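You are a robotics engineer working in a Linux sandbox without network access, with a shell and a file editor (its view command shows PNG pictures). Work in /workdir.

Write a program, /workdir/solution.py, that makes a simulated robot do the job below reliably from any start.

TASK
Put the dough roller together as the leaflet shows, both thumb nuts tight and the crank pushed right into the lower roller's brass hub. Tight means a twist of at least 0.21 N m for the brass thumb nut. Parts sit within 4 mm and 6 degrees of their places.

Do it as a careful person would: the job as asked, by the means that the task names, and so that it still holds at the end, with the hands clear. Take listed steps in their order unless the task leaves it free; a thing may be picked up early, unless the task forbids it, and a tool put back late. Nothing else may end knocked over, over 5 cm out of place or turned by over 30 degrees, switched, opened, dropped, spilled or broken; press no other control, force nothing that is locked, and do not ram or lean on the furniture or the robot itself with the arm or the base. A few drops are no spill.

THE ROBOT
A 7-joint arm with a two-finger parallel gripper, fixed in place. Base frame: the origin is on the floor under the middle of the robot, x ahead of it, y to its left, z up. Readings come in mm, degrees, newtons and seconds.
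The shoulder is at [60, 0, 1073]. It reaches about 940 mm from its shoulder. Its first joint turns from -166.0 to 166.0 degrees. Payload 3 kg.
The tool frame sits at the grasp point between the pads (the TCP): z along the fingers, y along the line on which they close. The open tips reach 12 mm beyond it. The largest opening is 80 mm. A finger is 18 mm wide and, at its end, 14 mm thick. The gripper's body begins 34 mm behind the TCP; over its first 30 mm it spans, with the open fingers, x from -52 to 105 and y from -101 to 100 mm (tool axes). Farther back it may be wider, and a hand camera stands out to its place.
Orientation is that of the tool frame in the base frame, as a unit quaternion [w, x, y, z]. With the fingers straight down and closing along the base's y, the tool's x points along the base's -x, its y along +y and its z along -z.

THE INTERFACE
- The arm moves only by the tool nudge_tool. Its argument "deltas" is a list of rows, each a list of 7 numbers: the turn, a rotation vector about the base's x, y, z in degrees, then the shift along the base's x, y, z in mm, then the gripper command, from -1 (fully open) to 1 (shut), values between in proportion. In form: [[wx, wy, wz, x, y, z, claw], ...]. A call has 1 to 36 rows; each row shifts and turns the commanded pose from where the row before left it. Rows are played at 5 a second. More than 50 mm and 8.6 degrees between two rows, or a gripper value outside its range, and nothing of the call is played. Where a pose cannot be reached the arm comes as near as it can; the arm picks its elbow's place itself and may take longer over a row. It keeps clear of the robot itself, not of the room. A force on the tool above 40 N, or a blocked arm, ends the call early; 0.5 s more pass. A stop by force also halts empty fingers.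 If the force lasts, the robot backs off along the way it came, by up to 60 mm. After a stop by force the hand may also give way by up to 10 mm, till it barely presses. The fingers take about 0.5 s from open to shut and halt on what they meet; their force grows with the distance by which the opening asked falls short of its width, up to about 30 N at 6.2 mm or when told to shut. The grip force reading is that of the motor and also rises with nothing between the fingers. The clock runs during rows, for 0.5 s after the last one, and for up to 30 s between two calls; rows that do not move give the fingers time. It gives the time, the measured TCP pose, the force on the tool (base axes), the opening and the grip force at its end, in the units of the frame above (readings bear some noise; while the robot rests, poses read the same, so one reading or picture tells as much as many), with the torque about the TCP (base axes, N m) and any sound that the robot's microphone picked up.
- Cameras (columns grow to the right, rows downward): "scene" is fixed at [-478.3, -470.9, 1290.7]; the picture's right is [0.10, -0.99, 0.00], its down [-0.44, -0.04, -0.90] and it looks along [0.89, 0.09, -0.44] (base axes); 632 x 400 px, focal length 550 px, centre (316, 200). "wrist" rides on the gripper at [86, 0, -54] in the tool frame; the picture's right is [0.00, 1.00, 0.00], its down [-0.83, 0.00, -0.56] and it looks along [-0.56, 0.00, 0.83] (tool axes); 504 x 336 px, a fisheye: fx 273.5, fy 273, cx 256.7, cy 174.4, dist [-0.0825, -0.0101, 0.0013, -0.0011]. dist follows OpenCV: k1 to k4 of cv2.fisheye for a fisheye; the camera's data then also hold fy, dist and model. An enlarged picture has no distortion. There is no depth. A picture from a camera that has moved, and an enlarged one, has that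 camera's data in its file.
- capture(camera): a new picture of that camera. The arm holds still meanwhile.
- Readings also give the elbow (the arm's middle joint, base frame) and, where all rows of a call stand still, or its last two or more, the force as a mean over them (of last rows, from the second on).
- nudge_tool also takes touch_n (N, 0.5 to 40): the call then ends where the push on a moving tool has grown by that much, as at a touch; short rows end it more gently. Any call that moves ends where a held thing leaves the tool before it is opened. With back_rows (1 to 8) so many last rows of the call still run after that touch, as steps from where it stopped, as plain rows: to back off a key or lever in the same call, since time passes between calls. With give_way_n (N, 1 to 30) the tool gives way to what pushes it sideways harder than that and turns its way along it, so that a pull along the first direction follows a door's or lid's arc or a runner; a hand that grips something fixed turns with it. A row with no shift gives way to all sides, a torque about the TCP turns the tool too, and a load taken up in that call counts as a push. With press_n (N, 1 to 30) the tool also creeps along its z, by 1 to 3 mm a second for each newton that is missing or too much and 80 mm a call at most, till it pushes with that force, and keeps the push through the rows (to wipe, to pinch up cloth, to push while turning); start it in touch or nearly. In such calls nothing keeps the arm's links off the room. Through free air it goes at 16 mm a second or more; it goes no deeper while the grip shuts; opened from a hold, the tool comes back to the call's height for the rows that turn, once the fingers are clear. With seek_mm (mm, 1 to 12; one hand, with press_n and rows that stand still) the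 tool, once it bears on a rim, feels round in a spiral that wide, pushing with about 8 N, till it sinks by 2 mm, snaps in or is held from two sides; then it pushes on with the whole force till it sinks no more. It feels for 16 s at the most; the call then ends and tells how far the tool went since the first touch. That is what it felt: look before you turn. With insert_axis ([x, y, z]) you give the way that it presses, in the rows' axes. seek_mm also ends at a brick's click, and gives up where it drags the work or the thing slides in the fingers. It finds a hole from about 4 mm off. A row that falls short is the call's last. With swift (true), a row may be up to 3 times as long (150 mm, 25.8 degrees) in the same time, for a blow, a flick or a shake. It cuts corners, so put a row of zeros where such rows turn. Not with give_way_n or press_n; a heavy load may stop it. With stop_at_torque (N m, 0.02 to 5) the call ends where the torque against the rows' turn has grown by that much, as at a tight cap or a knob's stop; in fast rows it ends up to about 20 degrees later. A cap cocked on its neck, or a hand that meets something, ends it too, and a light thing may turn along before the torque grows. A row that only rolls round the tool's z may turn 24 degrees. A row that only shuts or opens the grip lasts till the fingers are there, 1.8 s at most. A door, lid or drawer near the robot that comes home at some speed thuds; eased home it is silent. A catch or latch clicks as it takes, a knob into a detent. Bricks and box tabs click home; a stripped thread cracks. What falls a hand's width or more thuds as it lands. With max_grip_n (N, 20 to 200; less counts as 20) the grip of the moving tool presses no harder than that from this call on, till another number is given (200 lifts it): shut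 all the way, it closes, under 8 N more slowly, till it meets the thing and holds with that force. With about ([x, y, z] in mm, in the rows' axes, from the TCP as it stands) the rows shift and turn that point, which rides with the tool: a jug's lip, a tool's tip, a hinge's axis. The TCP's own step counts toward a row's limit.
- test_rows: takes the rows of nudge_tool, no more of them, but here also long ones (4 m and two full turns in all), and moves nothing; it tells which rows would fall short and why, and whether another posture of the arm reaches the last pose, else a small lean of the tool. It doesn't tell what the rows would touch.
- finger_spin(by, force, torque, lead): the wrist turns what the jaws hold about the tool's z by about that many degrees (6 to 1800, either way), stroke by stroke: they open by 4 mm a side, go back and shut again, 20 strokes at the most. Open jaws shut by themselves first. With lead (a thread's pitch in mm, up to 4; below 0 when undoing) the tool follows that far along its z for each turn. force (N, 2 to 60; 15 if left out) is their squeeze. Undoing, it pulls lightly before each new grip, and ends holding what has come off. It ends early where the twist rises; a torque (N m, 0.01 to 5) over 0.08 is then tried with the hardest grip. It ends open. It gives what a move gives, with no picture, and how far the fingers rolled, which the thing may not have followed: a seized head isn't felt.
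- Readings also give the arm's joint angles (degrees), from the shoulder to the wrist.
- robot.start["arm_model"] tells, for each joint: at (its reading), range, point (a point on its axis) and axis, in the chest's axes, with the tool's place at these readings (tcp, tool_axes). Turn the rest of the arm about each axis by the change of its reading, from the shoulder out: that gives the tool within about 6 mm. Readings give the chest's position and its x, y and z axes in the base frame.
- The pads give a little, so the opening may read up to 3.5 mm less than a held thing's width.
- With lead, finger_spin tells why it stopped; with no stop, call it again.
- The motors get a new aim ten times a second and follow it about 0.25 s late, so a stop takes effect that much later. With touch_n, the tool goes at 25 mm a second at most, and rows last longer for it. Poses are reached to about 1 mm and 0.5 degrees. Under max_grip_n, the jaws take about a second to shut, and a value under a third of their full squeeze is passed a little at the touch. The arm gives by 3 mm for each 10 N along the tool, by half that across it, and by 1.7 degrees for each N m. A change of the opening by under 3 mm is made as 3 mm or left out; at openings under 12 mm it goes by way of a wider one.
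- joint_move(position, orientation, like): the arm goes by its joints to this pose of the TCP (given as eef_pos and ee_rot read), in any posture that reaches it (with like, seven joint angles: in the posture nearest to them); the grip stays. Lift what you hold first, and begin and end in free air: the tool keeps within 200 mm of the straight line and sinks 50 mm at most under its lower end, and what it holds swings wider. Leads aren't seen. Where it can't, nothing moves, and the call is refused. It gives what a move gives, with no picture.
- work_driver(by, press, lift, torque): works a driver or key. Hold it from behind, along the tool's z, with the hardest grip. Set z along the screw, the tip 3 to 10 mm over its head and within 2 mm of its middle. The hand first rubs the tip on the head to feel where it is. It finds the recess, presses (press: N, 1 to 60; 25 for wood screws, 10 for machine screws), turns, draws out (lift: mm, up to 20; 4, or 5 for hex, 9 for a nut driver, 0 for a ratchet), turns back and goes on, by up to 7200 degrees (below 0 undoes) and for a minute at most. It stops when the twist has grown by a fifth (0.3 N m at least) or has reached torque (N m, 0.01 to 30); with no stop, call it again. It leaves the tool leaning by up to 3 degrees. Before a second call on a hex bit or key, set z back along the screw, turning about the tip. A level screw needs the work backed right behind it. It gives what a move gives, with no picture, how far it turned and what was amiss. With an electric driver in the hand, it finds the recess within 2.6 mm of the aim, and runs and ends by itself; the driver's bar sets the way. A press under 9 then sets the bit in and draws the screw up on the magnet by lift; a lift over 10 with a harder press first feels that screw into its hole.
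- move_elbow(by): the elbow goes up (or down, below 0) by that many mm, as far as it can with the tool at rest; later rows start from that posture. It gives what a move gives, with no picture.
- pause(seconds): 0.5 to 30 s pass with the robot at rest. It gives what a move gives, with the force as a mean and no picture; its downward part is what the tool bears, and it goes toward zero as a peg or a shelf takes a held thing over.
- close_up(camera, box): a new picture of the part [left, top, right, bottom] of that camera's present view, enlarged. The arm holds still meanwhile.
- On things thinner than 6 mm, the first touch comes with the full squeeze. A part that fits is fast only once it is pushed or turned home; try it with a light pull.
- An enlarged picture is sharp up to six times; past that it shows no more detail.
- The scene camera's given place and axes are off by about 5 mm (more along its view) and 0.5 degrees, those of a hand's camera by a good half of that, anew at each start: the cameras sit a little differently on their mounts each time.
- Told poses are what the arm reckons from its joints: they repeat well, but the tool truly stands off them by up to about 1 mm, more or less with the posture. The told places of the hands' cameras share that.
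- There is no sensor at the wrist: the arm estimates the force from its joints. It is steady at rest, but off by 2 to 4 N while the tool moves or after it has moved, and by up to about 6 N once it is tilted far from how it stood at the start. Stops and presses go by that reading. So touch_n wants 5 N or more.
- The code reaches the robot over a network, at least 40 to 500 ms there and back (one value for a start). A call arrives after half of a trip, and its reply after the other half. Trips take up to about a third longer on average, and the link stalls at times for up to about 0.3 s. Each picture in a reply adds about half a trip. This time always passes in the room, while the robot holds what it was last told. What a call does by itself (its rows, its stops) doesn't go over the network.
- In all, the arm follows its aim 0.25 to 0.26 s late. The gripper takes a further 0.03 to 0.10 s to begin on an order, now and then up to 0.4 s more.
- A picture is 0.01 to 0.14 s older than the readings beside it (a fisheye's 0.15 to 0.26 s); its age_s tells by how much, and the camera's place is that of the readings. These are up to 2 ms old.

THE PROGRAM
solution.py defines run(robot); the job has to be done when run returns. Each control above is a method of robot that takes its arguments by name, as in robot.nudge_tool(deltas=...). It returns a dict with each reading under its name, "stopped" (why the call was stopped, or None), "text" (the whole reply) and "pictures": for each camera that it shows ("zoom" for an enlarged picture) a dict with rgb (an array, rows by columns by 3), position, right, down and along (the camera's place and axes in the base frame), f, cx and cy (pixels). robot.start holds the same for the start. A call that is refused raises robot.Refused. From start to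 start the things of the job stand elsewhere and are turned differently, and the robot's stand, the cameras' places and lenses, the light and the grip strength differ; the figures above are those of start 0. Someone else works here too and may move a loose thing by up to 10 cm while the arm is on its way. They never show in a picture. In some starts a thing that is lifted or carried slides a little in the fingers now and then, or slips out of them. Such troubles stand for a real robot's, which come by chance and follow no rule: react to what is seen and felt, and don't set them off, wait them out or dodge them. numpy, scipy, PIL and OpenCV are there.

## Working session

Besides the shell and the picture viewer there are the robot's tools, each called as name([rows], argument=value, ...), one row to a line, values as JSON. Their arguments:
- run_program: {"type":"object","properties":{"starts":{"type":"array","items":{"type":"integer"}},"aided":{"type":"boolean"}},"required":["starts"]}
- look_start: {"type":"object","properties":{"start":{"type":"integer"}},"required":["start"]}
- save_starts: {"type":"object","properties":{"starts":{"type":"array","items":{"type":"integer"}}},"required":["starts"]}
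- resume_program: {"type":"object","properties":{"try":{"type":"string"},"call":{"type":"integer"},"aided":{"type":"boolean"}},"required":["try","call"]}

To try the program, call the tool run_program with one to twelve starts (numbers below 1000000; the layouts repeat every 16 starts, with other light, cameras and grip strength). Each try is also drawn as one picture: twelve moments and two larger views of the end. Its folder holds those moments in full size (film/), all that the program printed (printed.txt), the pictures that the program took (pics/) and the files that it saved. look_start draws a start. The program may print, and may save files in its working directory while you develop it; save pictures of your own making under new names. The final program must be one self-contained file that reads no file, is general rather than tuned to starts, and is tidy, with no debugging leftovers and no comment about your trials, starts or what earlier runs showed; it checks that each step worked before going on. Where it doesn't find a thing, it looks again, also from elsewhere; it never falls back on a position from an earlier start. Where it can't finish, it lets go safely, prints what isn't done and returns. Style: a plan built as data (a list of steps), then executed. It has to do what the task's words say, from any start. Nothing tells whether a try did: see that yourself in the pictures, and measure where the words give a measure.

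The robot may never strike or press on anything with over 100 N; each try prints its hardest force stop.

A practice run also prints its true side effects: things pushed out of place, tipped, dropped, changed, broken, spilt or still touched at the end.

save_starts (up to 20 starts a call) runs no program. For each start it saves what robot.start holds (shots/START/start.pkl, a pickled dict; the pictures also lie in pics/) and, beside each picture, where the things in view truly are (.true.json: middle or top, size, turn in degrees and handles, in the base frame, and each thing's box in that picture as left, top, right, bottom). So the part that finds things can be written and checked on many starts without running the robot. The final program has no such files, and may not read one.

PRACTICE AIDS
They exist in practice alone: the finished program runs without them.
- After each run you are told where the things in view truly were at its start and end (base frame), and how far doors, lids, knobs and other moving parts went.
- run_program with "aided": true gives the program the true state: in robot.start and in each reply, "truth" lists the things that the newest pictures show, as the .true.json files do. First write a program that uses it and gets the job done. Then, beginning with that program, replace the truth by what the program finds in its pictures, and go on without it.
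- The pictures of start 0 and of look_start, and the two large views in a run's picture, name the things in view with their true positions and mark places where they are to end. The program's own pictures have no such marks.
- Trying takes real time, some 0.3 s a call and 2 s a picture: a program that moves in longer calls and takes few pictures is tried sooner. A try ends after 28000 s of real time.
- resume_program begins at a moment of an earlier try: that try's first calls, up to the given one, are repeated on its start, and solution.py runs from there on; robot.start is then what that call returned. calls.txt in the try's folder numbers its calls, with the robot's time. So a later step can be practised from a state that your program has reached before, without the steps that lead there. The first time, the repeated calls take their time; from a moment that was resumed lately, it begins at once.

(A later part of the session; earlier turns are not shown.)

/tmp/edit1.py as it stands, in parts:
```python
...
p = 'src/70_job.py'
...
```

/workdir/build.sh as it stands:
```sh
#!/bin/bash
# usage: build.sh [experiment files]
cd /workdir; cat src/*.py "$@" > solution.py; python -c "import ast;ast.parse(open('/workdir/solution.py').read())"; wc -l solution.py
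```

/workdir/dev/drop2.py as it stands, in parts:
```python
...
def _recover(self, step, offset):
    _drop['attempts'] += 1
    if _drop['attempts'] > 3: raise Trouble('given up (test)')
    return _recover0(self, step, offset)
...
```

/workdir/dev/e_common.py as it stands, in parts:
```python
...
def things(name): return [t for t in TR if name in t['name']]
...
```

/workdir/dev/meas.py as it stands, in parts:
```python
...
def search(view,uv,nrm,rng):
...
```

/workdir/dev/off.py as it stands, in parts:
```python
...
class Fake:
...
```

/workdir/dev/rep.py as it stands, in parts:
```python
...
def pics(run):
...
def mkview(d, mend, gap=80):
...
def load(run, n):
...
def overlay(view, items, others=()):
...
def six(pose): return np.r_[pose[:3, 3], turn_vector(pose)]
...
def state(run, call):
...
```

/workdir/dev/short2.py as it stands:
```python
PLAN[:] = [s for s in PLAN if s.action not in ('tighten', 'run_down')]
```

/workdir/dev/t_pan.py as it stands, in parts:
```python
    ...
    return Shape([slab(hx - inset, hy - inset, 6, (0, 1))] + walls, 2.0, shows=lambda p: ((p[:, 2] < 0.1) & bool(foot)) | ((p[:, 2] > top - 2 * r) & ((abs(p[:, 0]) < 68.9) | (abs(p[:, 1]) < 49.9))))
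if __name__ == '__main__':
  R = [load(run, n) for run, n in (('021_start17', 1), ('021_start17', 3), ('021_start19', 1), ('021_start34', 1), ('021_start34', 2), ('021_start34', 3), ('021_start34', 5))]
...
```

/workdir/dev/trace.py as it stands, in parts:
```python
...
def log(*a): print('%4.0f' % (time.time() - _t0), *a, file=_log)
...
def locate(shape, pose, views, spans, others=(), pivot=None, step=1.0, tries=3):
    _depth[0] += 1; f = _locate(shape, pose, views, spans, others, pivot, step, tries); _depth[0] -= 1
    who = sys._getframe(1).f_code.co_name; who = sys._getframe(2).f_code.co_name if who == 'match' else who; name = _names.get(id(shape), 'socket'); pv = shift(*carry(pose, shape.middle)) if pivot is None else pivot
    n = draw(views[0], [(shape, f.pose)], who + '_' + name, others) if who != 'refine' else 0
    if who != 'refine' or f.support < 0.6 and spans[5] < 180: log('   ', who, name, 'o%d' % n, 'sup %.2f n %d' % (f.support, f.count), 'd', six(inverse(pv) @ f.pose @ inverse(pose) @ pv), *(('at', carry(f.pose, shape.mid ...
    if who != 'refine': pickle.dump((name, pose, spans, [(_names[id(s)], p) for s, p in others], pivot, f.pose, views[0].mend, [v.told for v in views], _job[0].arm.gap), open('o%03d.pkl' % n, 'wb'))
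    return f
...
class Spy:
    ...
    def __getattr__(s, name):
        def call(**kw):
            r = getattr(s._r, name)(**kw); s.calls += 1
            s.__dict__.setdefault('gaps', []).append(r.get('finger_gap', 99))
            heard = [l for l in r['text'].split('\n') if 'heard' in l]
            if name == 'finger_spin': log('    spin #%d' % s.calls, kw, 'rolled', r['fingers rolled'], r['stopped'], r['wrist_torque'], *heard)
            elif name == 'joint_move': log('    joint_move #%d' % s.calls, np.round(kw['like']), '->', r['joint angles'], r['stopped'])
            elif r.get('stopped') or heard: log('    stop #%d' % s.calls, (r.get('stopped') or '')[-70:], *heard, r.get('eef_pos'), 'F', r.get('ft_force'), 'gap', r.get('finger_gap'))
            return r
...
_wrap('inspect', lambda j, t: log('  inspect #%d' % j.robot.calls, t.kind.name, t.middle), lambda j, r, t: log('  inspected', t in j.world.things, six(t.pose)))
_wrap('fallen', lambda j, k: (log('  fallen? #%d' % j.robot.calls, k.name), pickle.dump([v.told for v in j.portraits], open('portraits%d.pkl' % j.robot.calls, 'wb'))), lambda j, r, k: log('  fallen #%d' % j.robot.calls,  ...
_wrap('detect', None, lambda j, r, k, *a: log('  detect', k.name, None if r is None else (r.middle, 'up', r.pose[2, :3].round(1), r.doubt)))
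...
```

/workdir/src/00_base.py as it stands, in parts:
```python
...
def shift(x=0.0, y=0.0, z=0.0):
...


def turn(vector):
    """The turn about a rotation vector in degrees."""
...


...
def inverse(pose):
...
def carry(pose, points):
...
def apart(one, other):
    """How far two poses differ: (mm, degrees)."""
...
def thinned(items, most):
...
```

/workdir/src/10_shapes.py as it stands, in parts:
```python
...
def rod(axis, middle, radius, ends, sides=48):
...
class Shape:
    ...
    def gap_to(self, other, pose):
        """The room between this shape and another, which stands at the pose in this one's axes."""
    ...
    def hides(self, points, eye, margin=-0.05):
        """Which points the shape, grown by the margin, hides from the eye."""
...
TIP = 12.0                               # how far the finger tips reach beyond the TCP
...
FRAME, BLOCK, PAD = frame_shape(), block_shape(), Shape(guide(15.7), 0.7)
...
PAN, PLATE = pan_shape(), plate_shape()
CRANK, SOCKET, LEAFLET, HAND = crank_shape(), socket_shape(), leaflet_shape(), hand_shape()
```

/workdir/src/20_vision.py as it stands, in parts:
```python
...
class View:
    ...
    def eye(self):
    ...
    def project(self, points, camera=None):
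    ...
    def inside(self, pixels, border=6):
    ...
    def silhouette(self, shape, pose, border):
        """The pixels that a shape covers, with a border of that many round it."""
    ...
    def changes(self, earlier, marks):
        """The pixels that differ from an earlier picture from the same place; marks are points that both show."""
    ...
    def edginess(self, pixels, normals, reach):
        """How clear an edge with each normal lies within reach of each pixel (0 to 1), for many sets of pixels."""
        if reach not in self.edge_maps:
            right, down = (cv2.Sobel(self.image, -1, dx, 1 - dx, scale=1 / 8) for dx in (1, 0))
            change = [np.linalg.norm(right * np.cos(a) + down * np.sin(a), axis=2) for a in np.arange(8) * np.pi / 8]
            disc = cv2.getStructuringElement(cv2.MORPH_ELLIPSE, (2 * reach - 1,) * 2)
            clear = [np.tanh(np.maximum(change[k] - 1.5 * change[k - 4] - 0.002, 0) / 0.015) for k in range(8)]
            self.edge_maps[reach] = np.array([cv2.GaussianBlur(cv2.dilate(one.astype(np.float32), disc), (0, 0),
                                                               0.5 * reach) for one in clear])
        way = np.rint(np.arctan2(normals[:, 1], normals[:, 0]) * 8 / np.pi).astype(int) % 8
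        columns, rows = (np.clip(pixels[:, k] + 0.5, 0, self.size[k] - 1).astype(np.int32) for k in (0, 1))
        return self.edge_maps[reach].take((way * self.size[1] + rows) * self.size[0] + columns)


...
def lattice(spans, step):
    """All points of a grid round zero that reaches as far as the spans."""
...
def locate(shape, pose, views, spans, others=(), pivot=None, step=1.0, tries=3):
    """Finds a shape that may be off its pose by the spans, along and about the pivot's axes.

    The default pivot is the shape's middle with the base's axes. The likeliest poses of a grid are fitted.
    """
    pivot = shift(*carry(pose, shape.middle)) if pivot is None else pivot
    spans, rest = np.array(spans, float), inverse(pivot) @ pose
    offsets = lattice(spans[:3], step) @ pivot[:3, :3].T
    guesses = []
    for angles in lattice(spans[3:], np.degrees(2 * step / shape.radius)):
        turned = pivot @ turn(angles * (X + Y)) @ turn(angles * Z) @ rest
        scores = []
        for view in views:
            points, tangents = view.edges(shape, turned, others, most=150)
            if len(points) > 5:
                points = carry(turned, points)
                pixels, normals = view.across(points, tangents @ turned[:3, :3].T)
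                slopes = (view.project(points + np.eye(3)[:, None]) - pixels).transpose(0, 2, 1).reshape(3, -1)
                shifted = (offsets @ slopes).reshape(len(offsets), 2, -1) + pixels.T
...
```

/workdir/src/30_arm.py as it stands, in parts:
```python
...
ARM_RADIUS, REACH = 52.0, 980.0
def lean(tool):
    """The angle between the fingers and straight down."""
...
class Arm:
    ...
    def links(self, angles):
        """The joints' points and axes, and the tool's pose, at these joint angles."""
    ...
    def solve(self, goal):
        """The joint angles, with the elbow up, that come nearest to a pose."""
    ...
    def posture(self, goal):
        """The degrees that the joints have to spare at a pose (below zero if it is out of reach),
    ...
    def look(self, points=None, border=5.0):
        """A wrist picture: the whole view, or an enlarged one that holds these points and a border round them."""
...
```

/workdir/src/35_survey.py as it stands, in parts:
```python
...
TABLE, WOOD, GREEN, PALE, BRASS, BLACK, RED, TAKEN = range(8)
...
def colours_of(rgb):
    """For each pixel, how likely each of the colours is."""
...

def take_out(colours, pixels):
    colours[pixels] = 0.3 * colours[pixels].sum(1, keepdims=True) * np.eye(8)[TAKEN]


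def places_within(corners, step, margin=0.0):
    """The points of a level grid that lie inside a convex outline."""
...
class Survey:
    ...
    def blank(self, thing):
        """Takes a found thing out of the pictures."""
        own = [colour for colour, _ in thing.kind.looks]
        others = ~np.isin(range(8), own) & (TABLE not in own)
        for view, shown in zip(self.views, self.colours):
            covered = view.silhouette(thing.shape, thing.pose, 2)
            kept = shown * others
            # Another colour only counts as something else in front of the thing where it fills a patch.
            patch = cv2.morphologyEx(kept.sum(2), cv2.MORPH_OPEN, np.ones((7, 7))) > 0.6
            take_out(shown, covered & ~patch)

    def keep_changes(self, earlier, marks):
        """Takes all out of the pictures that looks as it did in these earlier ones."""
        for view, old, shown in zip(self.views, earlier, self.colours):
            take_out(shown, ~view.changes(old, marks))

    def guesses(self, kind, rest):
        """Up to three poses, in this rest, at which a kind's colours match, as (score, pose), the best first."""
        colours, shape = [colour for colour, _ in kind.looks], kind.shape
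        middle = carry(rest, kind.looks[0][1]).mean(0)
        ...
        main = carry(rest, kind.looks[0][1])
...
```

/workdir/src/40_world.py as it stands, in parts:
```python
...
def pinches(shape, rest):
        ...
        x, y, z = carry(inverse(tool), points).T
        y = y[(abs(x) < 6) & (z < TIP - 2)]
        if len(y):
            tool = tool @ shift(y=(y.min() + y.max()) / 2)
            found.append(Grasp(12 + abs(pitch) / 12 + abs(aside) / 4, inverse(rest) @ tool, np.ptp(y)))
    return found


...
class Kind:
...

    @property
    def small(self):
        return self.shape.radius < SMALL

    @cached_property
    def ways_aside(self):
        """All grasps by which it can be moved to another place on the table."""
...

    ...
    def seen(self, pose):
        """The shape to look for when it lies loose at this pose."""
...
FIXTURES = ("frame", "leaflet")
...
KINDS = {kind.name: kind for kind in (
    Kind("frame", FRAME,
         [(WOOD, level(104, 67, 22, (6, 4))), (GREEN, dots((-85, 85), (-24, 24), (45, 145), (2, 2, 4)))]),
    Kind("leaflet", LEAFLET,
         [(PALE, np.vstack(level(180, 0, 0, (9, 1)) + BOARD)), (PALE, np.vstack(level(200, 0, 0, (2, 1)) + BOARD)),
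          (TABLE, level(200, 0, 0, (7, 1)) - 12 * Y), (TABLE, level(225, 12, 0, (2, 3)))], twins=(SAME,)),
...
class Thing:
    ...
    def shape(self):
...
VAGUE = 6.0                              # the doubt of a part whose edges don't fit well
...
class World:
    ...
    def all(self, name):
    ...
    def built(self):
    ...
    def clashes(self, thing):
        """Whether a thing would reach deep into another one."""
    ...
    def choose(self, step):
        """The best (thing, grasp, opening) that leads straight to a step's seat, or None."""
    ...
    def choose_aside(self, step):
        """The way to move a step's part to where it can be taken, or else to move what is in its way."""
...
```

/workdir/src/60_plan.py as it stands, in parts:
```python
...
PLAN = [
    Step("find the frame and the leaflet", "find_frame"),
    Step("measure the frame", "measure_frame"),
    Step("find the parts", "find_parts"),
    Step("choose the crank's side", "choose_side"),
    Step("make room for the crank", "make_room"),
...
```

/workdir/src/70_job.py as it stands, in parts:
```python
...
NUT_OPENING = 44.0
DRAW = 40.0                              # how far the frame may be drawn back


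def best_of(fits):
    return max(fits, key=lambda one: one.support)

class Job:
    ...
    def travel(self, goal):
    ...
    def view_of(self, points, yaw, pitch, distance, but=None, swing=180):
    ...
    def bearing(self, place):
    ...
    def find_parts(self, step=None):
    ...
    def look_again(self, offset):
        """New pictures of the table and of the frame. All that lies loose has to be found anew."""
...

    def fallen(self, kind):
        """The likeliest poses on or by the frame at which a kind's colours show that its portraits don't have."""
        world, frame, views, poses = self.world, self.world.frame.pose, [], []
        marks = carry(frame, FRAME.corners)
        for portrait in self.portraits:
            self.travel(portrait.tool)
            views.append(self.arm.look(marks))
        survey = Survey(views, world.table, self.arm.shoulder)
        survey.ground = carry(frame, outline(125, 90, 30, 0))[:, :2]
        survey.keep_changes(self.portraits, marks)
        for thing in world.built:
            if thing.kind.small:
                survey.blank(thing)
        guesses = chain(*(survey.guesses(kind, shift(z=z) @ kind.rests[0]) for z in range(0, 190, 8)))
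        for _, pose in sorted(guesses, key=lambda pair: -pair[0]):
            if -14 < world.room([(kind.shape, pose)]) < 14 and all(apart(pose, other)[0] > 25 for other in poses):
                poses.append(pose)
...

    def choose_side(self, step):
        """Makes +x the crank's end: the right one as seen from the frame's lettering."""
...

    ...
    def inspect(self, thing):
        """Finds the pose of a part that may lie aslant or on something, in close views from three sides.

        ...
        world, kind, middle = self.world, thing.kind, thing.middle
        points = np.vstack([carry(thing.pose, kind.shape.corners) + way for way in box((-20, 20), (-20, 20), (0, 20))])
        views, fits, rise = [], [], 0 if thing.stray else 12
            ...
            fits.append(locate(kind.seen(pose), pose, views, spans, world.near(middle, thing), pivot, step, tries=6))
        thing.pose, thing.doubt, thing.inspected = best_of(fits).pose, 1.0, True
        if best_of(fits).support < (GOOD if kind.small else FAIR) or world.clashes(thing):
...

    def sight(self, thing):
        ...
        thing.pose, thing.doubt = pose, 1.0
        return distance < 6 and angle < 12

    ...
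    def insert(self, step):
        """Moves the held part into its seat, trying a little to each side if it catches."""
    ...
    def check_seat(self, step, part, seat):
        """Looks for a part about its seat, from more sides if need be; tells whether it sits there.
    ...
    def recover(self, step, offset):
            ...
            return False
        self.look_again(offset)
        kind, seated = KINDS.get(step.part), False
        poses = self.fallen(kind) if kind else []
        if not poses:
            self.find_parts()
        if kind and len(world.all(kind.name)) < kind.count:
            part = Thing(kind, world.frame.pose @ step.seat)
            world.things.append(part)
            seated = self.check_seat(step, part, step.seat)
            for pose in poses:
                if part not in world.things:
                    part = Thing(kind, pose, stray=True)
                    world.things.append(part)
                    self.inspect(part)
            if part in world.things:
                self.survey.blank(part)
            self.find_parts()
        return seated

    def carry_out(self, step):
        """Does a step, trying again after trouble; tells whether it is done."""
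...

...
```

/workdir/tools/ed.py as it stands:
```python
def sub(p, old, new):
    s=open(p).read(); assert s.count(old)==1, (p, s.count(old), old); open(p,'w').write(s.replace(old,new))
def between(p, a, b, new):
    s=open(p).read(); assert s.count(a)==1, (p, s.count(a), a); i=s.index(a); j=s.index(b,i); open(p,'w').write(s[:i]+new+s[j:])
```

View /tmp/m.png

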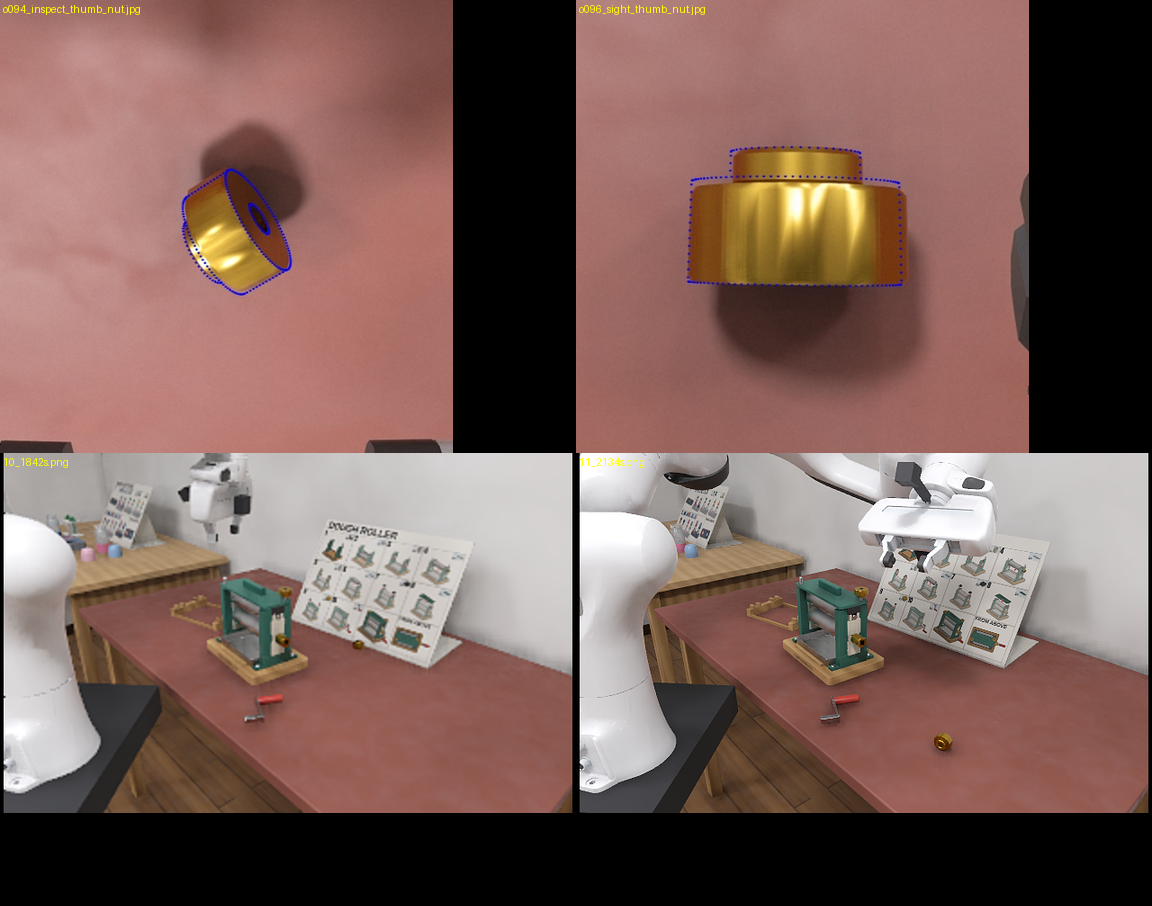

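```bash
cd /workdir && cat > /tmp/t7.py <<'EOF'
import sys,time; sys.path.insert(0,'/workdir/dev')
from rep import *
run='044_start7'
w=state(run,668); d=load(run,96)
th=Thing(KINDS['thumb nut'],d['found'],1.0)
tool=d['views'][0].tool; print(six(tool), lean(tool), w.table, 'ground', w.ground[::3])
for dz in (0,-20,-35,-48):
    t=shift(z=dz)@tool; a=w.arm.solve(t); piv,axes,pose=w.arm.links(a); spare,mid=w.arm.posture(t)
    print(dz,a,spare,'wrist',piv[5],'elbow',piv[3],'lowest ball',mid[:,2].min()-ARM_RADIUS-w.table, 'hand',carry(t,HAND.corners)[:,2].min()-w.table)
EOF
python /tmp/t7.py; grep -n "earm on" -r runs/04*/log.txt | cut -c1-200 | head
```

```text
[ 584.    54.8  821.2   64.2 -111.6   36.8] 55.57944068729421 740.9844877452646 ground [[-200.   629.9]
 [1060.   299.9]
 [-130.   719.9]]
0 [ 22.4  42.3  -4.4  99.3 -32.7  84.7 -24.5] 56.72071272619338 wrist [ 606.3  185.8 1002.9] elbow [ 315.2   98.3 1251.6] lowest ball 179.52209765340172 hand 60.82069416623722
-20 [ 22.4  44.7  -4.5  98.4 -32.6  83.3 -23.8] 54.319185857321656 wrist [607.  185.  983.3] elbow [ 322.   100.8 1240. ] lowest ball 160.68227809532937 hand 40.82069416623722
-35 [ 22.4  46.5  -4.5  97.7 -32.6  82.4 -23.3] 52.46263050718188 wrist [607.5 184.5 968.6] elbow [ 326.9  102.6 1230.8] lowest ball 146.4992240119658 hand 25.820694166237217
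-48 [ 22.3  48.2  -4.6  96.9 -32.5  81.6 -22.9] 50.81597411591921 wrist [608.  184.1 955.8] elbow [ 331.1  104.2 1222.6] lowest ball 134.16955425957622 hand 12.820694166237217
runs/044_start7/log.txt:346:4155     stop #710 earm on something outside); the commanded pose is now the measured one [586.7, 57.6, 797.6] F [0.4, 1.8, -0.7] gap 44.7
```

```bash
cd /workdir && PYTHONPATH=tools python - <<'EOF'
from ed import *
sub('src/20_vision.py','''        """How clear an edge with each normal lies within reach of each pixel (0 to 1), for many sets of pixels."""''',
'''        """How clear an edge with each normal lies within reach of each pixel (0 to 255), for many sets of pixels."""''')
sub('src/20_vision.py','''            self.edge_maps[reach] = np.array([cv2.GaussianBlur(cv2.dilate(one.astype(np.float32), disc), (0, 0),
                                                               0.5 * reach) for one in clear])''',
'''            self.edge_maps[reach] = np.array([cv2.GaussianBlur(cv2.dilate((255 * one).astype(np.uint8), disc), (0, 0),
                                                               0.5 * reach) for one in clear])''')
sub('src/40_world.py','''        y = y[(abs(x) < 6) & (z < TIP - 2)]
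        if len(y):
''','''        y, wider = (y[(abs(x) < half) & (z < TIP - 2)] for half in (4, 9))
        if len(y) and np.ptp(wider) - np.ptp(y) < 1:
''')
sub('src/70_job.py',"return distance < 6 and angle < 12","return distance < 6 and angle < 16")
sub('dev/trace.py',"if who != 'refine' else 0\n","if who != 'refine' and views else 0\n")
sub('dev/trace.py',"if who != 'refine': pickle","if who != 'refine' and views: pickle")
sub('dev/trace.py',"log('    stop #%d' % s.calls, (r.get('stopped') or '')[-70:],","log('    stop #%d' % s.calls, 'touch' if 'as far along' in (r.get('stopped') or '') else (r.get('stopped'), r.get('joint angles')),")
EOF
python /tmp/t128c.py | grep -vc None; python - <<'EOF'
import sys; sys.path.insert(0,'/workdir/dev')
from rep import *
P=pics('044_start8'); print(len(P), [os.path.basename(p['file']) for p in P[:6]], P[5].keys())
print(sum(('capture' in l or 'close_up' in l) for l in open('/workdir/runs/044_start8/calls.txt')))
for k in KINDS.values():
    if k.small: print(k.name,len(k.ways_aside), sorted(set(round(g.width) for g in k.ways_aside)))
EOF
```

```text
24
116 ['000_wrist.png', '000_scene.png', '003_wrist.png', '007_wrist.png', '010_wrist.png', '012_wrist.png'] dict_keys(['position', 'right', 'down', 'along', 'f', 'cx', 'cy', 'fy', 'dist', 'model', 'age_s', 'file'])
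114
bearing block 604 [24, 25, 32, 46]
pressure pad 526 [16, 24, 25, 32]
thumb nut 384 [13, 17, 18, 21, 22, 23, 24, 25, 26, 27, 28, 29]
```

```bash
cd /workdir && PYTHONPATH=tools python - <<'EOF'
from ed import *
sub('src/40_world.py','''        y, wider = (y[(abs(x) < half) & (z < TIP - 2)] for half in (4, 9))
''','''        y, wider = (y[(abs(x) < half) & (z < TIP + deeper)] for half, deeper in ((4, -2), (9, 1)))
''')
EOF
cat > dev/fall.py <<'EOF'
import sys,time,re; sys.path.insert(0,'/workdir/dev')
from rep import *
def cases(runs):
    for run in runs:
        L=open(f'/workdir/runs/{run}/log.txt').read().split('\n'); P=pics(run)[2:]
        calls=[int(l.split()[0]) for l in open(f'/workdir/runs/{run}/calls.txt') if 'capture' in l or 'close_up' in l]
        truth=[]
        for i,l in enumerate(L):
            if 'look_again' in l: truth=[]
            m=re.search(r'TRUTH (.*?) \[.*in frame \[(.*?)\]',l)
            if m: truth.append((m[1],np.array(m[2].split(),float)))
            m=re.search(r'fallen\? #(\d+) (.*)',l)
            if m:
                a=int(m[1]); e=next((x for x in L[i:] if 'fallen #' in x),None)
                if not e: continue
                b=int(re.search(r'#(\d+)',e)[1])
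                st=pickle.load(open(f'/workdir/runs/{run}/state{a}.pkl','rb')); w=state(run,a)
                tolds=pickle.load(open(f'/workdir/runs/{run}/portraits{a}.pkl','rb'))
                old=[mkview(next(d for d in P if np.linalg.norm(np.array(d['position'])-t[:3,3])<0.01),st['mend']) for t in tolds]
                new=[mkview(d,st['mend']) for d,c in zip(P,calls) if a<c<=b]
                T=[t for n,t in truth if m[2] in n and abs(t[0])<190 and abs(t[1])<140 and t[2]>0 and not any(np.linalg.norm(carry(inverse(w.frame.pose),x.middle)-t)<6 for x in w.built)]
                later=[mkview(d,st['mend']) for d,c in zip(P,calls) if b<c<=b+35]
                yield run,a,KINDS[m[2]],w,old,new,T,later
RUNS=['044_start%d'%s for s in (0,1,2,4,5,6,7,8,11)]
EOF
cat > /tmp/hull.py <<'EOF'
import sys; sys.path.insert(0,'/workdir/dev')
from fall import *
def lumps(w, kind, portraits, views, thr=0.6):
    frame=w.frame.pose; marks=carry(frame,FRAME.corners)
    cells=carry(frame,lattice((168,132,108),6)+112*Z)
    colours=[c for c,_ in kind.looks]
    shown=[]
    for view,old in zip(views,portraits):
        mask=view.changes(old,marks)*colours_of(view.rgb)[...,colours].sum(2)
        mask=cv2.GaussianBlur(mask.astype(np.float32),(0,0),2)
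        px=view.project(cells); cols,rows=np.clip(px+0.5,0,view.size-1).astype(int).T
        shown.append(np.where(view.inside(px),mask[rows,cols],np.nan))
    shown=np.array(shown); keep=np.nansum(shown,0)>1.2
    cells,shown=cells[keep],shown[:,keep]
    for thing in [w.frame]+w.built:
        back=inverse(thing.pose)
        for view,row in zip(views,shown):
            row[thing.shape.hides(carry(back,cells),carry(back,view.eye))]=np.nan
    score=np.nansum(shown,0)/(np.isfinite(shown).sum(0)+0.7)
    solid=cells[score>thr]; out=[]
    while len(solid) and len(out)<3:
        near=max(KDTree(solid).query_ball_point(thinned(solid,200),kind.shape.radius),key=len)
        out.append((len(near),carry(inverse(frame),solid[near].mean(0)).round()))
        solid=solid[np.linalg.norm(solid-solid[near].mean(0),axis=1)>1.5*kind.shape.radius]
    return out
if __name__=='__main__':
  for run,a,kind,w,old,new,T,later in cases(RUNS):
    t=time.time(); print(run[9:],a,kind.name[:9],'T',*[x.round() for x in T],'|',*lumps(w,kind,old,new,0.5),'%.1fs'%(time.time()-t))
EOF
python /tmp/hull.py 2>&1 | sed 's/array//g; s/  */ /g'
```

```text
0 92 flour pan T [142. -8. 45.] | (2738, ([132., 9., 56.])) (69, ([138., -19., 204.])) 0.8s
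0 163 flour pan T [142. -7. 44.] | (2715, ([132., 10., 56.])) (61, ([138., -18., 205.])) 0.7s
0 240 flour pan T [142. -7. 46.] | (2735, ([132., 10., 55.])) (70, ([139., -17., 203.])) 0.7s
1 119 bearing b T [84. 0. 74.] | (193, ([81., 1., 80.])) (22, ([113., 115., 83.])) (14, ([ 62., -7., 130.])) 0.4s
1 261 bearing b T | (59, ([ 80., 0., 140.])) (2, ([ 72., 12., 217.])) 0.4s
1 333 bearing b T | (57, ([ 80., 1., 142.])) 0.4s
2 129 bearing b T | (83, ([76., -0., 91.])) 0.5s
2 208 bearing b T [-88. -6. 172.] [-152. 117. 22.] [-46. 135. 22.] | (281, ([-94., -1., 155.])) (89, ([74., -2., 90.])) (25, ([-79., -12., 202.])) 0.5s
2 404 plain rol T [ -2. -0. 136.] | (3779, ([ 6., 9., 129.])) (120, ([121., 60., 27.])) (119, ([-138., 17., 46.])) 0.8s
2 537 thumb nut T | 0.4s
4 121 bearing b T | (13, ([ -3., -132., 50.])) 0.4s
4 240 bearing b T | 0.4s
4 424 pressure T [-85. -0. 153.] | (73, ([-86., 1., 155.])) (18, ([-145., 6., 95.])) (11, ([ 81., 1., 167.])) 0.4s
4 532 thumb nut T | (37, ([ 84., 22., 202.])) (5, ([168., -35., 56.])) 0.4s
5 91 flour pan T [-0. -0. 33.] | (4942, ([-1., 0., 63.])) 0.8s
5 289 bearing b T | (52, ([ 81., 0., 141.])) 0.4s
5 448 bridge pl T [ 74. -20. 172.] | (5920, ([ 66., -24., 128.])) (25, ([162., -42., 6.])) 0.9s
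6 131 bearing b T [164. 42. 22.] | (50, ([-59., 130., 52.])) 0.4s
6 300 bearing b T | (110, ([ 74., -0., 142.])) 0.5s
6 372 plain rol T [ 3. -7. 154.] | (4135, ([ 11., -12., 140.])) (504, ([145., -61., 49.])) (71, ([-133., 8., 31.])) 1.0s
6 572 thumb nut T [ 85. 26. 181.] | (61, ([ 85., 26., 185.])) (5, ([101., 34., 164.])) (4, ([ 66., 28., 208.])) 0.4s
7 148 bearing b T [ 98. -130. 22.] | (82, ([77., -1., 91.])) (19, ([ 43., -31., 35.])) (3, ([-124., 132., 72.])) 0.4s
7 407 pressure T [-150. -139. 7.] [ 41. -8. 166.] [ -17. -125. 7.] | (80, ([ -15., -123., 18.])) (6, ([ -6., -112., 53.])) 0.4s
7 567 thumb nut T | (36, ([ 80., 20., 201.])) 0.4s
7 613 thumb nut T | (35, ([ 80., 20., 201.])) 0.4s
7 668 thumb nut T | (36, ([ 81., 20., 201.])) 0.4s
8 160 drive rol T [ 14. -27. 108.] | (2876, ([ 24., -25., 94.])) 0.6s
8 223 drive rol T [ 14. -27. 108.] | (2416, ([ 27., -28., 98.])) 0.6s
8 287 drive rol T [ 14. -27. 108.] | (2348, ([ 31., -28., 98.])) 0.5s
11 168 bearing b T [-85. -3. 171.] | (233, ([-84., -4., 166.])) (112, ([76., -1., 91.])) (14, ([-91., 2., 117.])) 0.5s
11 364 plain rol T [ 1. 0. 136.] | (2722, ([ -6., 5., 146.])) (238, ([147., -33., 85.])) (82, ([-157., -10., 48.])) 0.9s
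11 509 thumb nut T | 0.4s
11 583 thumb nut T [-105. -54. 32.] | (28, ([ 79., 22., 199.])) (22, ([-100., -57., 29.])) (1, ([ 60., 30., 214.])) 0.4s
```

```bash
cd /workdir && PYTHONPATH=tools python - <<'EOF'
from ed import *
sub('src/20_vision.py',"pivot @ turn(angles * (X + Y)) @ turn(angles * Z) @ rest","pivot @ turn(angles * Z) @ turn(angles * (X + Y)) @ rest")
EOF
cat > /tmp/big.py <<'EOF'
import sys; sys.path.insert(0,'/workdir/dev'); sys.path.insert(0,'/tmp')
from hull import *
step=float(sys.argv[1]); mode=sys.argv[2]
for run,a,kind,w,old,new,T,later in cases(['044_start%d'%s for s in (0,5,6,8)]):
    if kind.small or a in (163,240,223,287): continue
    mid=carry(w.frame.pose,lumps(w,kind,old,new,0.5)[0][1])
    w.things=[t for t in w.things if t.seat is not None or t.kind.name in FIXTURES]
    views={'n':new,'l':later[3:6] if a!=448 and a!=91 else later[:3]}; views=sum((views[k] for k in mode),[])
    pose=shift(*(mid-kind.shape.middle)); t=time.time()
    f=locate(kind.shape,pose,views,(24,24,48,7 if 'roller' in kind.name else 60,60,180),w.near(mid),None,step,tries=8)
    rel=inverse(w.frame.pose)@f.pose
    print(run[9:],kind.name,'T',T[0].round(),'got',carry(rel,kind.shape.middle).round(),'up',rel[:3,2].round(2),'x',rel[:3,0].round(2),'sup %.2f n %d'%(f.support,f.count),'%.0fs'%(time.time()-t),flush=True)
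    cv2.imwrite('/tmp/big_%s_%d_%s.jpg'%(run[9:],a,mode),np.hstack([overlay(v,[(kind.shape,f.pose)],w.near(mid)) for v in views[:3]]))
EOF
(python /tmp/big.py 8 n > /tmp/b1.txt 2>&1 &  python /tmp/big.py 8 l > /tmp/b2.txt 2>&1; wait); cat /tmp/b1.txt /tmp/b2.txt | sed 's/  */ /g'
```

```text
0 flour pan T [142. -8. 45.] got [144. -7. 45.] up [ 0.7 -0.1 0.7] x [-0.1 -1. 0. ] sup 0.63 n 1477 34s
5 flour pan T [-0. -0. 33.] got [-1. 1. 31.] up [ 0. -0. 1.] x [ 1. -0. -0.] sup 0.85 n 1234 37s
5 bridge plate T [ 74. -20. 172.] got [ 75. -19. 170.] up [-0. -0.1 1. ] x [ 1. -0.1 -0. ] sup 0.74 n 1722 74s
6 plain roller T [ 3. -7. 154.] got [ 2. -7. 155.] up [-0.2 -0.1 1. ] x [ 1. -0.1 0.2] sup 0.70 n 1738 6s
8 drive roller T [ 14. -27. 108.] got [ 14. -27. 108.] up [-0.7 0.1 0.7] x [ 0.7 -0. 0.7] sup 0.78 n 1927 7s
0 flour pan T [142. -8. 45.] got [143. -7. 45.] up [ 0.7 -0.1 0.7] x [-0.1 -1. -0. ] sup 0.64 n 1216 20s
5 flour pan T [-0. -0. 33.] got [-1. 1. 32.] up [-0. 0. 1.] x [-1. 0. -0.] sup 0.89 n 1096 20s
5 bridge plate T [ 74. -20. 172.] got [ 75. -19. 171.] up [-0. -0.2 1. ] x [-1. 0.1 -0. ] sup 0.74 n 1361 57s
6 plain roller T [ 3. -7. 154.] got [ 2. -7. 155.] up [-0.2 0.1 1. ] x [ 1. -0.1 0.2] sup 0.72 n 1326 5s
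8 drive roller T [ 14. -27. 108.] got [ 14. -27. 108.] up [-0.7 0. 0.7] x [ 0.7 -0. 0.7] sup 0.80 n 1500 5s
```

```bash
cd /workdir && PYTHONPATH=tools python - <<'EOF'
from ed import *
p='src/70_job.py'
s=open(p).read()
a=s.index('    def fallen(self, kind):'); b=s.index('    def choose_side(self, step):')
s=s[:a]+'''    def fallen(self, kind):
        """The likeliest places on or by the frame at which a kind's colours show that its portraits don't have."""
        world, frame, views, masks = self.world, self.world.frame, [], []
        marks = carry(frame.pose, FRAME.corners)
        for portrait in self.portraits:
            self.travel(portrait.tool)
            view = self.arm.look(marks)
            mask = view.changes(portrait, marks) * colours_of(view.rgb)[..., kind.colours].sum(2)
            if world.built and world.built[-1].kind is kind:
                mask[view.silhouette(kind.shape, world.built[-1].pose, 3)] = np.nan
            views.append(view)
            masks.append(mask)
        cells = carry(frame.pose, lattice((168, 132, 108), 6) + 112 * Z)
        return lumps(carved(cells, views, masks, world.near(frame.middle)), kind.shape.radius)

'''+s[b:]
a=s.index('        points = np.vstack([carry(thing.pose, kind.shape.corners) + way'); b=s.index('        thing.pose, thing.doubt, thing.inspected = best_of')
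s=s[:a]+'''        reach, height, tilt, step = SEARCHES[thing.stray, kind.small]
        points, views, fits = middle + rod(2, (0, 0), kind.shape.radius + 10, (-25, 35), 12), [], []
        for side in (-70, 40, 150):
            with suppress(Trouble):
                views.append(self.view_of(points, self.bearing(middle) + side, 0, 130 + 1.5 * kind.shape.radius, thing))
        for rest in kind.rests:
            x, y, z = middle - carry(rest, kind.shape.middle)
            pose = shift(x, y, z if thing.stray else world.table + 12) @ rest
            spans = (reach, reach, height, 4 if "roller" in kind.name else tilt, tilt, 180)
            fits.append(locate(kind.seen(pose), pose, views, spans, world.near(middle, thing), step=step, tries=8))
'''+s[b:]
a=s.index('        self.look_again(offset)\n'); b=s.index('    def carry_out(self, step):')
s=s[:a]+'''        self.look_again(offset)
        self.find_parts()
        kind, clear = KINDS.get(step.part), [thing for thing in world.all(step.part) if thing.doubt < VAGUE]
        if not kind or len(clear) == kind.count:
            return False
        part = Thing(kind, world.frame.pose @ step.seat)
        world.things.append(part)
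        seated = self.check_seat(step, part, step.seat)
        for place in () if part in world.things else self.fallen(kind):
            part = Thing(kind, shift(*(place - kind.shape.middle)), stray=True)
            world.things.append(part)
            if self.inspect(part):
                break
        if part in world.things:
            world.things = [thing for thing in world.things if thing.kind is not kind or thing.doubt < VAGUE]
        return seated

'''+s[b:]
s=s.replace('''DRAW = 40.0                              # how far the frame may be drawn back
''','''DRAW = 40.0                              # how far the frame may be drawn back
# How far a part is looked for (aside, in height, in tilt) and in what steps, by whether it is stray and small
SEARCHES = {(False, False): (20, 20, 26, 5), (False, True): (18, 12, 26, 3),
            (True, False): (24, 48, 60, 8), (True, True): (15, 21, 48, 3)}
''')
open(p,'w').write(s)

p='src/35_survey.py'
s=open(p).read()
s=s.replace('''def take_out(colours, pixels):
    colours[pixels] = 0.3 * colours[pixels].sum(1, keepdims=True) * np.eye(8)[TAKEN]


''','''def carved(cells, views, masks, others):
    """The cells that lie on the masks of all views that show them. Where a mask is not a number, it tells nothing."""
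    shown = np.full((len(views), len(cells)), np.nan)
    for row, view, mask in zip(shown, views, masks):
        pixels = view.project(cells)
        columns, rows = pixels[view.inside(pixels)].round().astype(int).T
        row[view.inside(pixels)] = cv2.GaussianBlur(mask, (0, 0), 2)[rows, columns]
    likely = np.nansum(shown, 0) > 1.2
    cells, shown = cells[likely], shown[:, likely]
    for (row, view), (shape, pose) in product(zip(shown, views), others):
        row[shape.hides(carry(inverse(pose), cells), carry(inverse(pose), view.eye))] = np.nan
    return cells[np.nansum(shown, 0) > 0.5 * np.isfinite(shown).sum(0) + 0.35]


def lumps(points, radius):
    """The middles of the two largest heaps of points."""
    middles = []
    while len(points) > 5 and len(middles) < 2:
        middles.append(points[max(KDTree(points).query_ball_point(thinned(points, 200), radius), key=len)].mean(0))
        points = points[np.linalg.norm(points - middles[-1], axis=1) > 1.5 * radius]
    return middles


''')
a=s.index('    def keep_changes('); b=s.index('    def guesses(')
s=s[:a]+s[b:]
s=s.replace('''            take_out(shown, covered & ~patch)
''','''            shown[covered & ~patch] = 0.3 * shown[covered & ~patch].sum(1, keepdims=True) * np.eye(8)[TAKEN]
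''')
s=s.replace('''        own = [colour for colour, _ in thing.kind.looks]
        others = ~np.isin(range(8), own) & (TABLE not in own)
''','''        others = ~np.isin(range(8), thing.kind.colours) & (TABLE not in thing.kind.colours)
''')
s=s.replace("colours, shape = [colour for colour, _ in kind.looks], kind.shape","colours, shape = kind.colours, kind.shape")
open(p,'w').write(s)
sub('src/40_world.py','''    @property
    def small(self):''','''    @property
    def colours(self):
        return list(dict.fromkeys(colour for colour, _ in self.looks))

    @property
    def small(self):''')
sub('dev/trace.py',"*[carry(inverse(j.world.frame.pose) @ p, k.shape.middle) for p in r]","*[carry(inverse(j.world.frame.pose), p) for p in r]")
EOF
cat > /tmp/big2.py <<'EOF'
import sys; sys.path.insert(0,'/workdir/dev'); sys.path.insert(0,'/tmp')
from fall import *
part=int(sys.argv[1])
for n,(run,a,kind,w,old,new,T,later) in enumerate(cases(RUNS)):
    if n%2!=part or a in (163,240,223,287): continue
    w.things=[t for t in w.things if t.seat is not None or t.kind.name in FIXTURES]
    job=Job(Fake(int(run.split('start')[1])%16)); job.world=w; job.arm=w.arm; job.portraits=old
    it=iter(new); job.travel=lambda g:None; job.arm.look=lambda *x:next(it)
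    t=time.time(); places=job.fallen(kind)
    print(run[9:],a,kind.name[:9],'T',*[x.round() for x in T],'|',*[carry(inverse(w.frame.pose),p).round() for p in places],flush=True)
    if kind.small and not (run[9:],a) in (('2',208),('11',583),('4',424),('11',168)): continue
    for place in places[:1]:
        it2=iter(new); job.view_of=lambda *x:next(it2)
        th=Thing(kind,shift(*(place-kind.shape.middle)),stray=True); w.things.append(th); ok=job.inspect(th)
        rel=inverse(w.frame.pose)@th.pose
        step=next(s for s in PLAN if s.part==kind.name and not any(apart(b.seat,s.seat)[0]<5 for b in w.built))
        c=ok and w.choose(step); c2=ok and not c and w.choose_aside(step)
        print('     ->',ok,carry(rel,kind.shape.middle).round(),'up',rel[:3,2].round(1),'direct',c and (c[1].cost,round(lean(th.pose@c[1].pose))),'aside',c2 and (c2[1].cost,round(lean(th.pose@c2[1].pose))),'%.0fs'%(time.time()-t),flush=True)
        pickle.dump(th.pose,open('/tmp/stray_%s_%d.pkl'%(run[9:],a),'wb'))
EOF
(python /tmp/big2.py 0 > /tmp/b1.txt 2>&1 &  python /tmp/big2.py 1 > /tmp/b2.txt 2>&1; wait); cat /tmp/b1.txt /tmp/b2.txt | sed 's/  */ /g; s/np.float64//g'
```

```text
0 92 flour pan T [142. -8. 45.] | [132. 9. 56.] [138. -19. 204.]
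 -> False [146. -16. 9.] up [0.4 0.2 0.9] direct False aside False 30s
1 261 bearing b T |
2 129 bearing b T |
2 404 plain rol T [ -2. -0. 136.] | [ 1. 4. 140.]
 -> True [ -1. -1. 137.] up [0. 0. 1.] direct (0.0, 7) aside False 10s
4 121 bearing b T | [ -3. -132. 50.]
4 424 pressure T [-85. -0. 153.] | [-86. 1. 155.] [-145. 6. 95.]
 -> True [-84. 0. 153.] up [ 0. -0. 1.] direct None aside None 107s
5 91 flour pan T [-0. -0. 33.] | [-1. 0. 63.]
 -> False [ 0. 0. 31.] up [-0.1 -0. 1. ] direct False aside False 32s
5 448 bridge pl T [ 74. -20. 172.] | [ 66. -24. 128.] [162. -42. 6.]
 -> True [ 75. -19. 170.] up [-0. -0.1 1. ] direct (0.0, 6) aside False 87s
6 300 bearing b T |
6 572 thumb nut T [ 85. 26. 181.] | [ 85. 26. 185.] [101. 34. 164.]
7 407 pressure T [-150. -139. 7.] [ 41. -8. 166.] [ -17. -125. 7.] | [ -15. -123. 18.] [ -6. -112. 53.]
7 613 thumb nut T |
8 160 drive rol T [ 14. -27. 108.] | [ 24. -25. 94.]
 -> True [ 14. -27. 108.] up [-0.7 0. 0.7] direct (3.75, 37) aside False 10s
11 364 plain rol T [ 1. 0. 136.] | [ -0. 5. 140.]
 -> True [ -0. -1. 138.] up [-0. 0. 1.] direct (0.0, 8) aside False 10s
11 583 thumb nut T [-105. -54. 32.] | [-100. -57. 29.]
 -> True [-105. -55. 32.] up [-0.1 0. 1. ] direct None aside (5, 36) 40s
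1 119 bearing b T [84. 0. 74.] | [81. 1. 80.] [113. 115. 83.]
1 333 bearing b T |
2 208 bearing b T [-88. -6. 172.] [-152. 117. 22.] [-46. 135. 22.] | [-93. -2. 158.] [-132. 7. 113.]
 -> True [-89. -6. 172.] up [-0.1 -0.4 0.9] direct (0.5, 28) aside False 214s
2 537 thumb nut T |
4 532 thumb nut T |
5 289 bearing b T |
6 131 bearing b T [164. 42. 22.] | [-59. 130. 52.]
6 372 plain rol T [ 3. -7. 154.] | [ 5. -12. 144.] [129. -16. 26.]
 -> True [ 2. -7. 155.] up [-0.2 0. 1. ] direct (0.0, 2) aside False 6s
7 148 bearing b T [ 98. -130. 22.] | [ 43. -31. 35.]
7 567 thumb nut T |
7 668 thumb nut T |
11 168 bearing b T [-85. -3. 171.] | [-85. -3. 167.] [-91. 2. 117.]
 -> True [-84. -4. 171.] up [-0. -0.2 1. ] direct (0.5, 16) aside False 159s
11 509 thumb nut T |
```

```bash
cd /workdir && cat > /tmp/big3.py <<'EOF'
import sys; sys.path.insert(0,'/workdir/dev'); sys.path.insert(0,'/tmp')
from fall import *
import cProfile,pstats
for run,a,kind,w,old,new,T,later in cases(['044_start0','044_start5','044_start11']):
    if a not in (92,91,168): continue
    w.things=[t for t in w.things if t.seat is not None or t.kind.name in FIXTURES]
    mid=carry(w.frame.pose,{92:(132,9,56),91:(-1,0,63),168:(-85,-3,167)}[a])
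    pose=shift(*(mid-kind.shape.middle))
    if a==168:
        pr=cProfile.Profile(); pr.enable(); f=locate(kind.shape,pose,new[:3],(15,15,21,48,48,180),w.near(mid),step=3,tries=8); pr.disable()
        pstats.Stats(pr).sort_stats('tottime').print_stats(6); break
    for views in ([new[0],new[1],new[3]],):
        f=locate(kind.shape,pose,views,(24,24,48,60,60,180),w.near(mid),step=8,tries=8); th=Thing(kind,f.pose,1.0,stray=True); w.things.append(th)
        step=PLAN[5]; c=w.choose(step); c2=w.choose_aside(step)
        print(a,carry(inverse(w.frame.pose),th.middle),f.support,w.clashes(th),FRAME.gap_to(PAN,inverse(w.frame.pose)@f.pose),c and c[1].cost,c2 and c2[1].cost)
        pickle.dump(th.pose,open('/tmp/stray_%s_%d.pkl'%(run[9:],a),'wb'))
EOF
python /tmp/big3.py 2>&1 | grep -v "^$" | cut -c1-150
```

```text
92 [141.7  -4.1  43.2] 0.5466894 False 1.6849947863583736 None 2.0
91 [-1.   0.4 32.3] 0.8096248 False -0.6883457873440406 0.0 0.0
         4446792 function calls in 25.933 seconds
   Ordered by: internal time
   List reduced from 166 to 6 due to restriction <6>
   ncalls  tottime  percall  cumtime  percall filename:lineno(function)
        1    5.135    5.135   25.933   25.933 <string>:482(locate)
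    49122    3.038    0.000    6.167    0.000 <string>:179(hides)
    98244    2.871    0.000    2.871    0.000 {method 'reduceat' of 'numpy.ufunc' objects}
     8019    2.430    0.000    8.379    0.001 <string>:405(edginess)
    24057    2.411    0.000    4.104    0.000 <string>:415(<genexpr>)
     8187    1.740    0.000    1.740    0.000 {method 'take' of 'numpy.ndarray' objects}
```

```bash
cd /workdir && sed -i "s/_drop\['attempts'\] > 3/_drop['attempts'] > 4/" dev/drop2.py && ./build.sh dev/trace.py dev/short2.py dev/drop2.py && cp -r src src_bak6 && (nohup sh -c 'for i in $(seq 1 400); do echo $(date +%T) $(free -m | sed -n 2p); sleep 15; done' > /tmp/mem.log 2>&1 &)
```

```text
2126 solution.py
```

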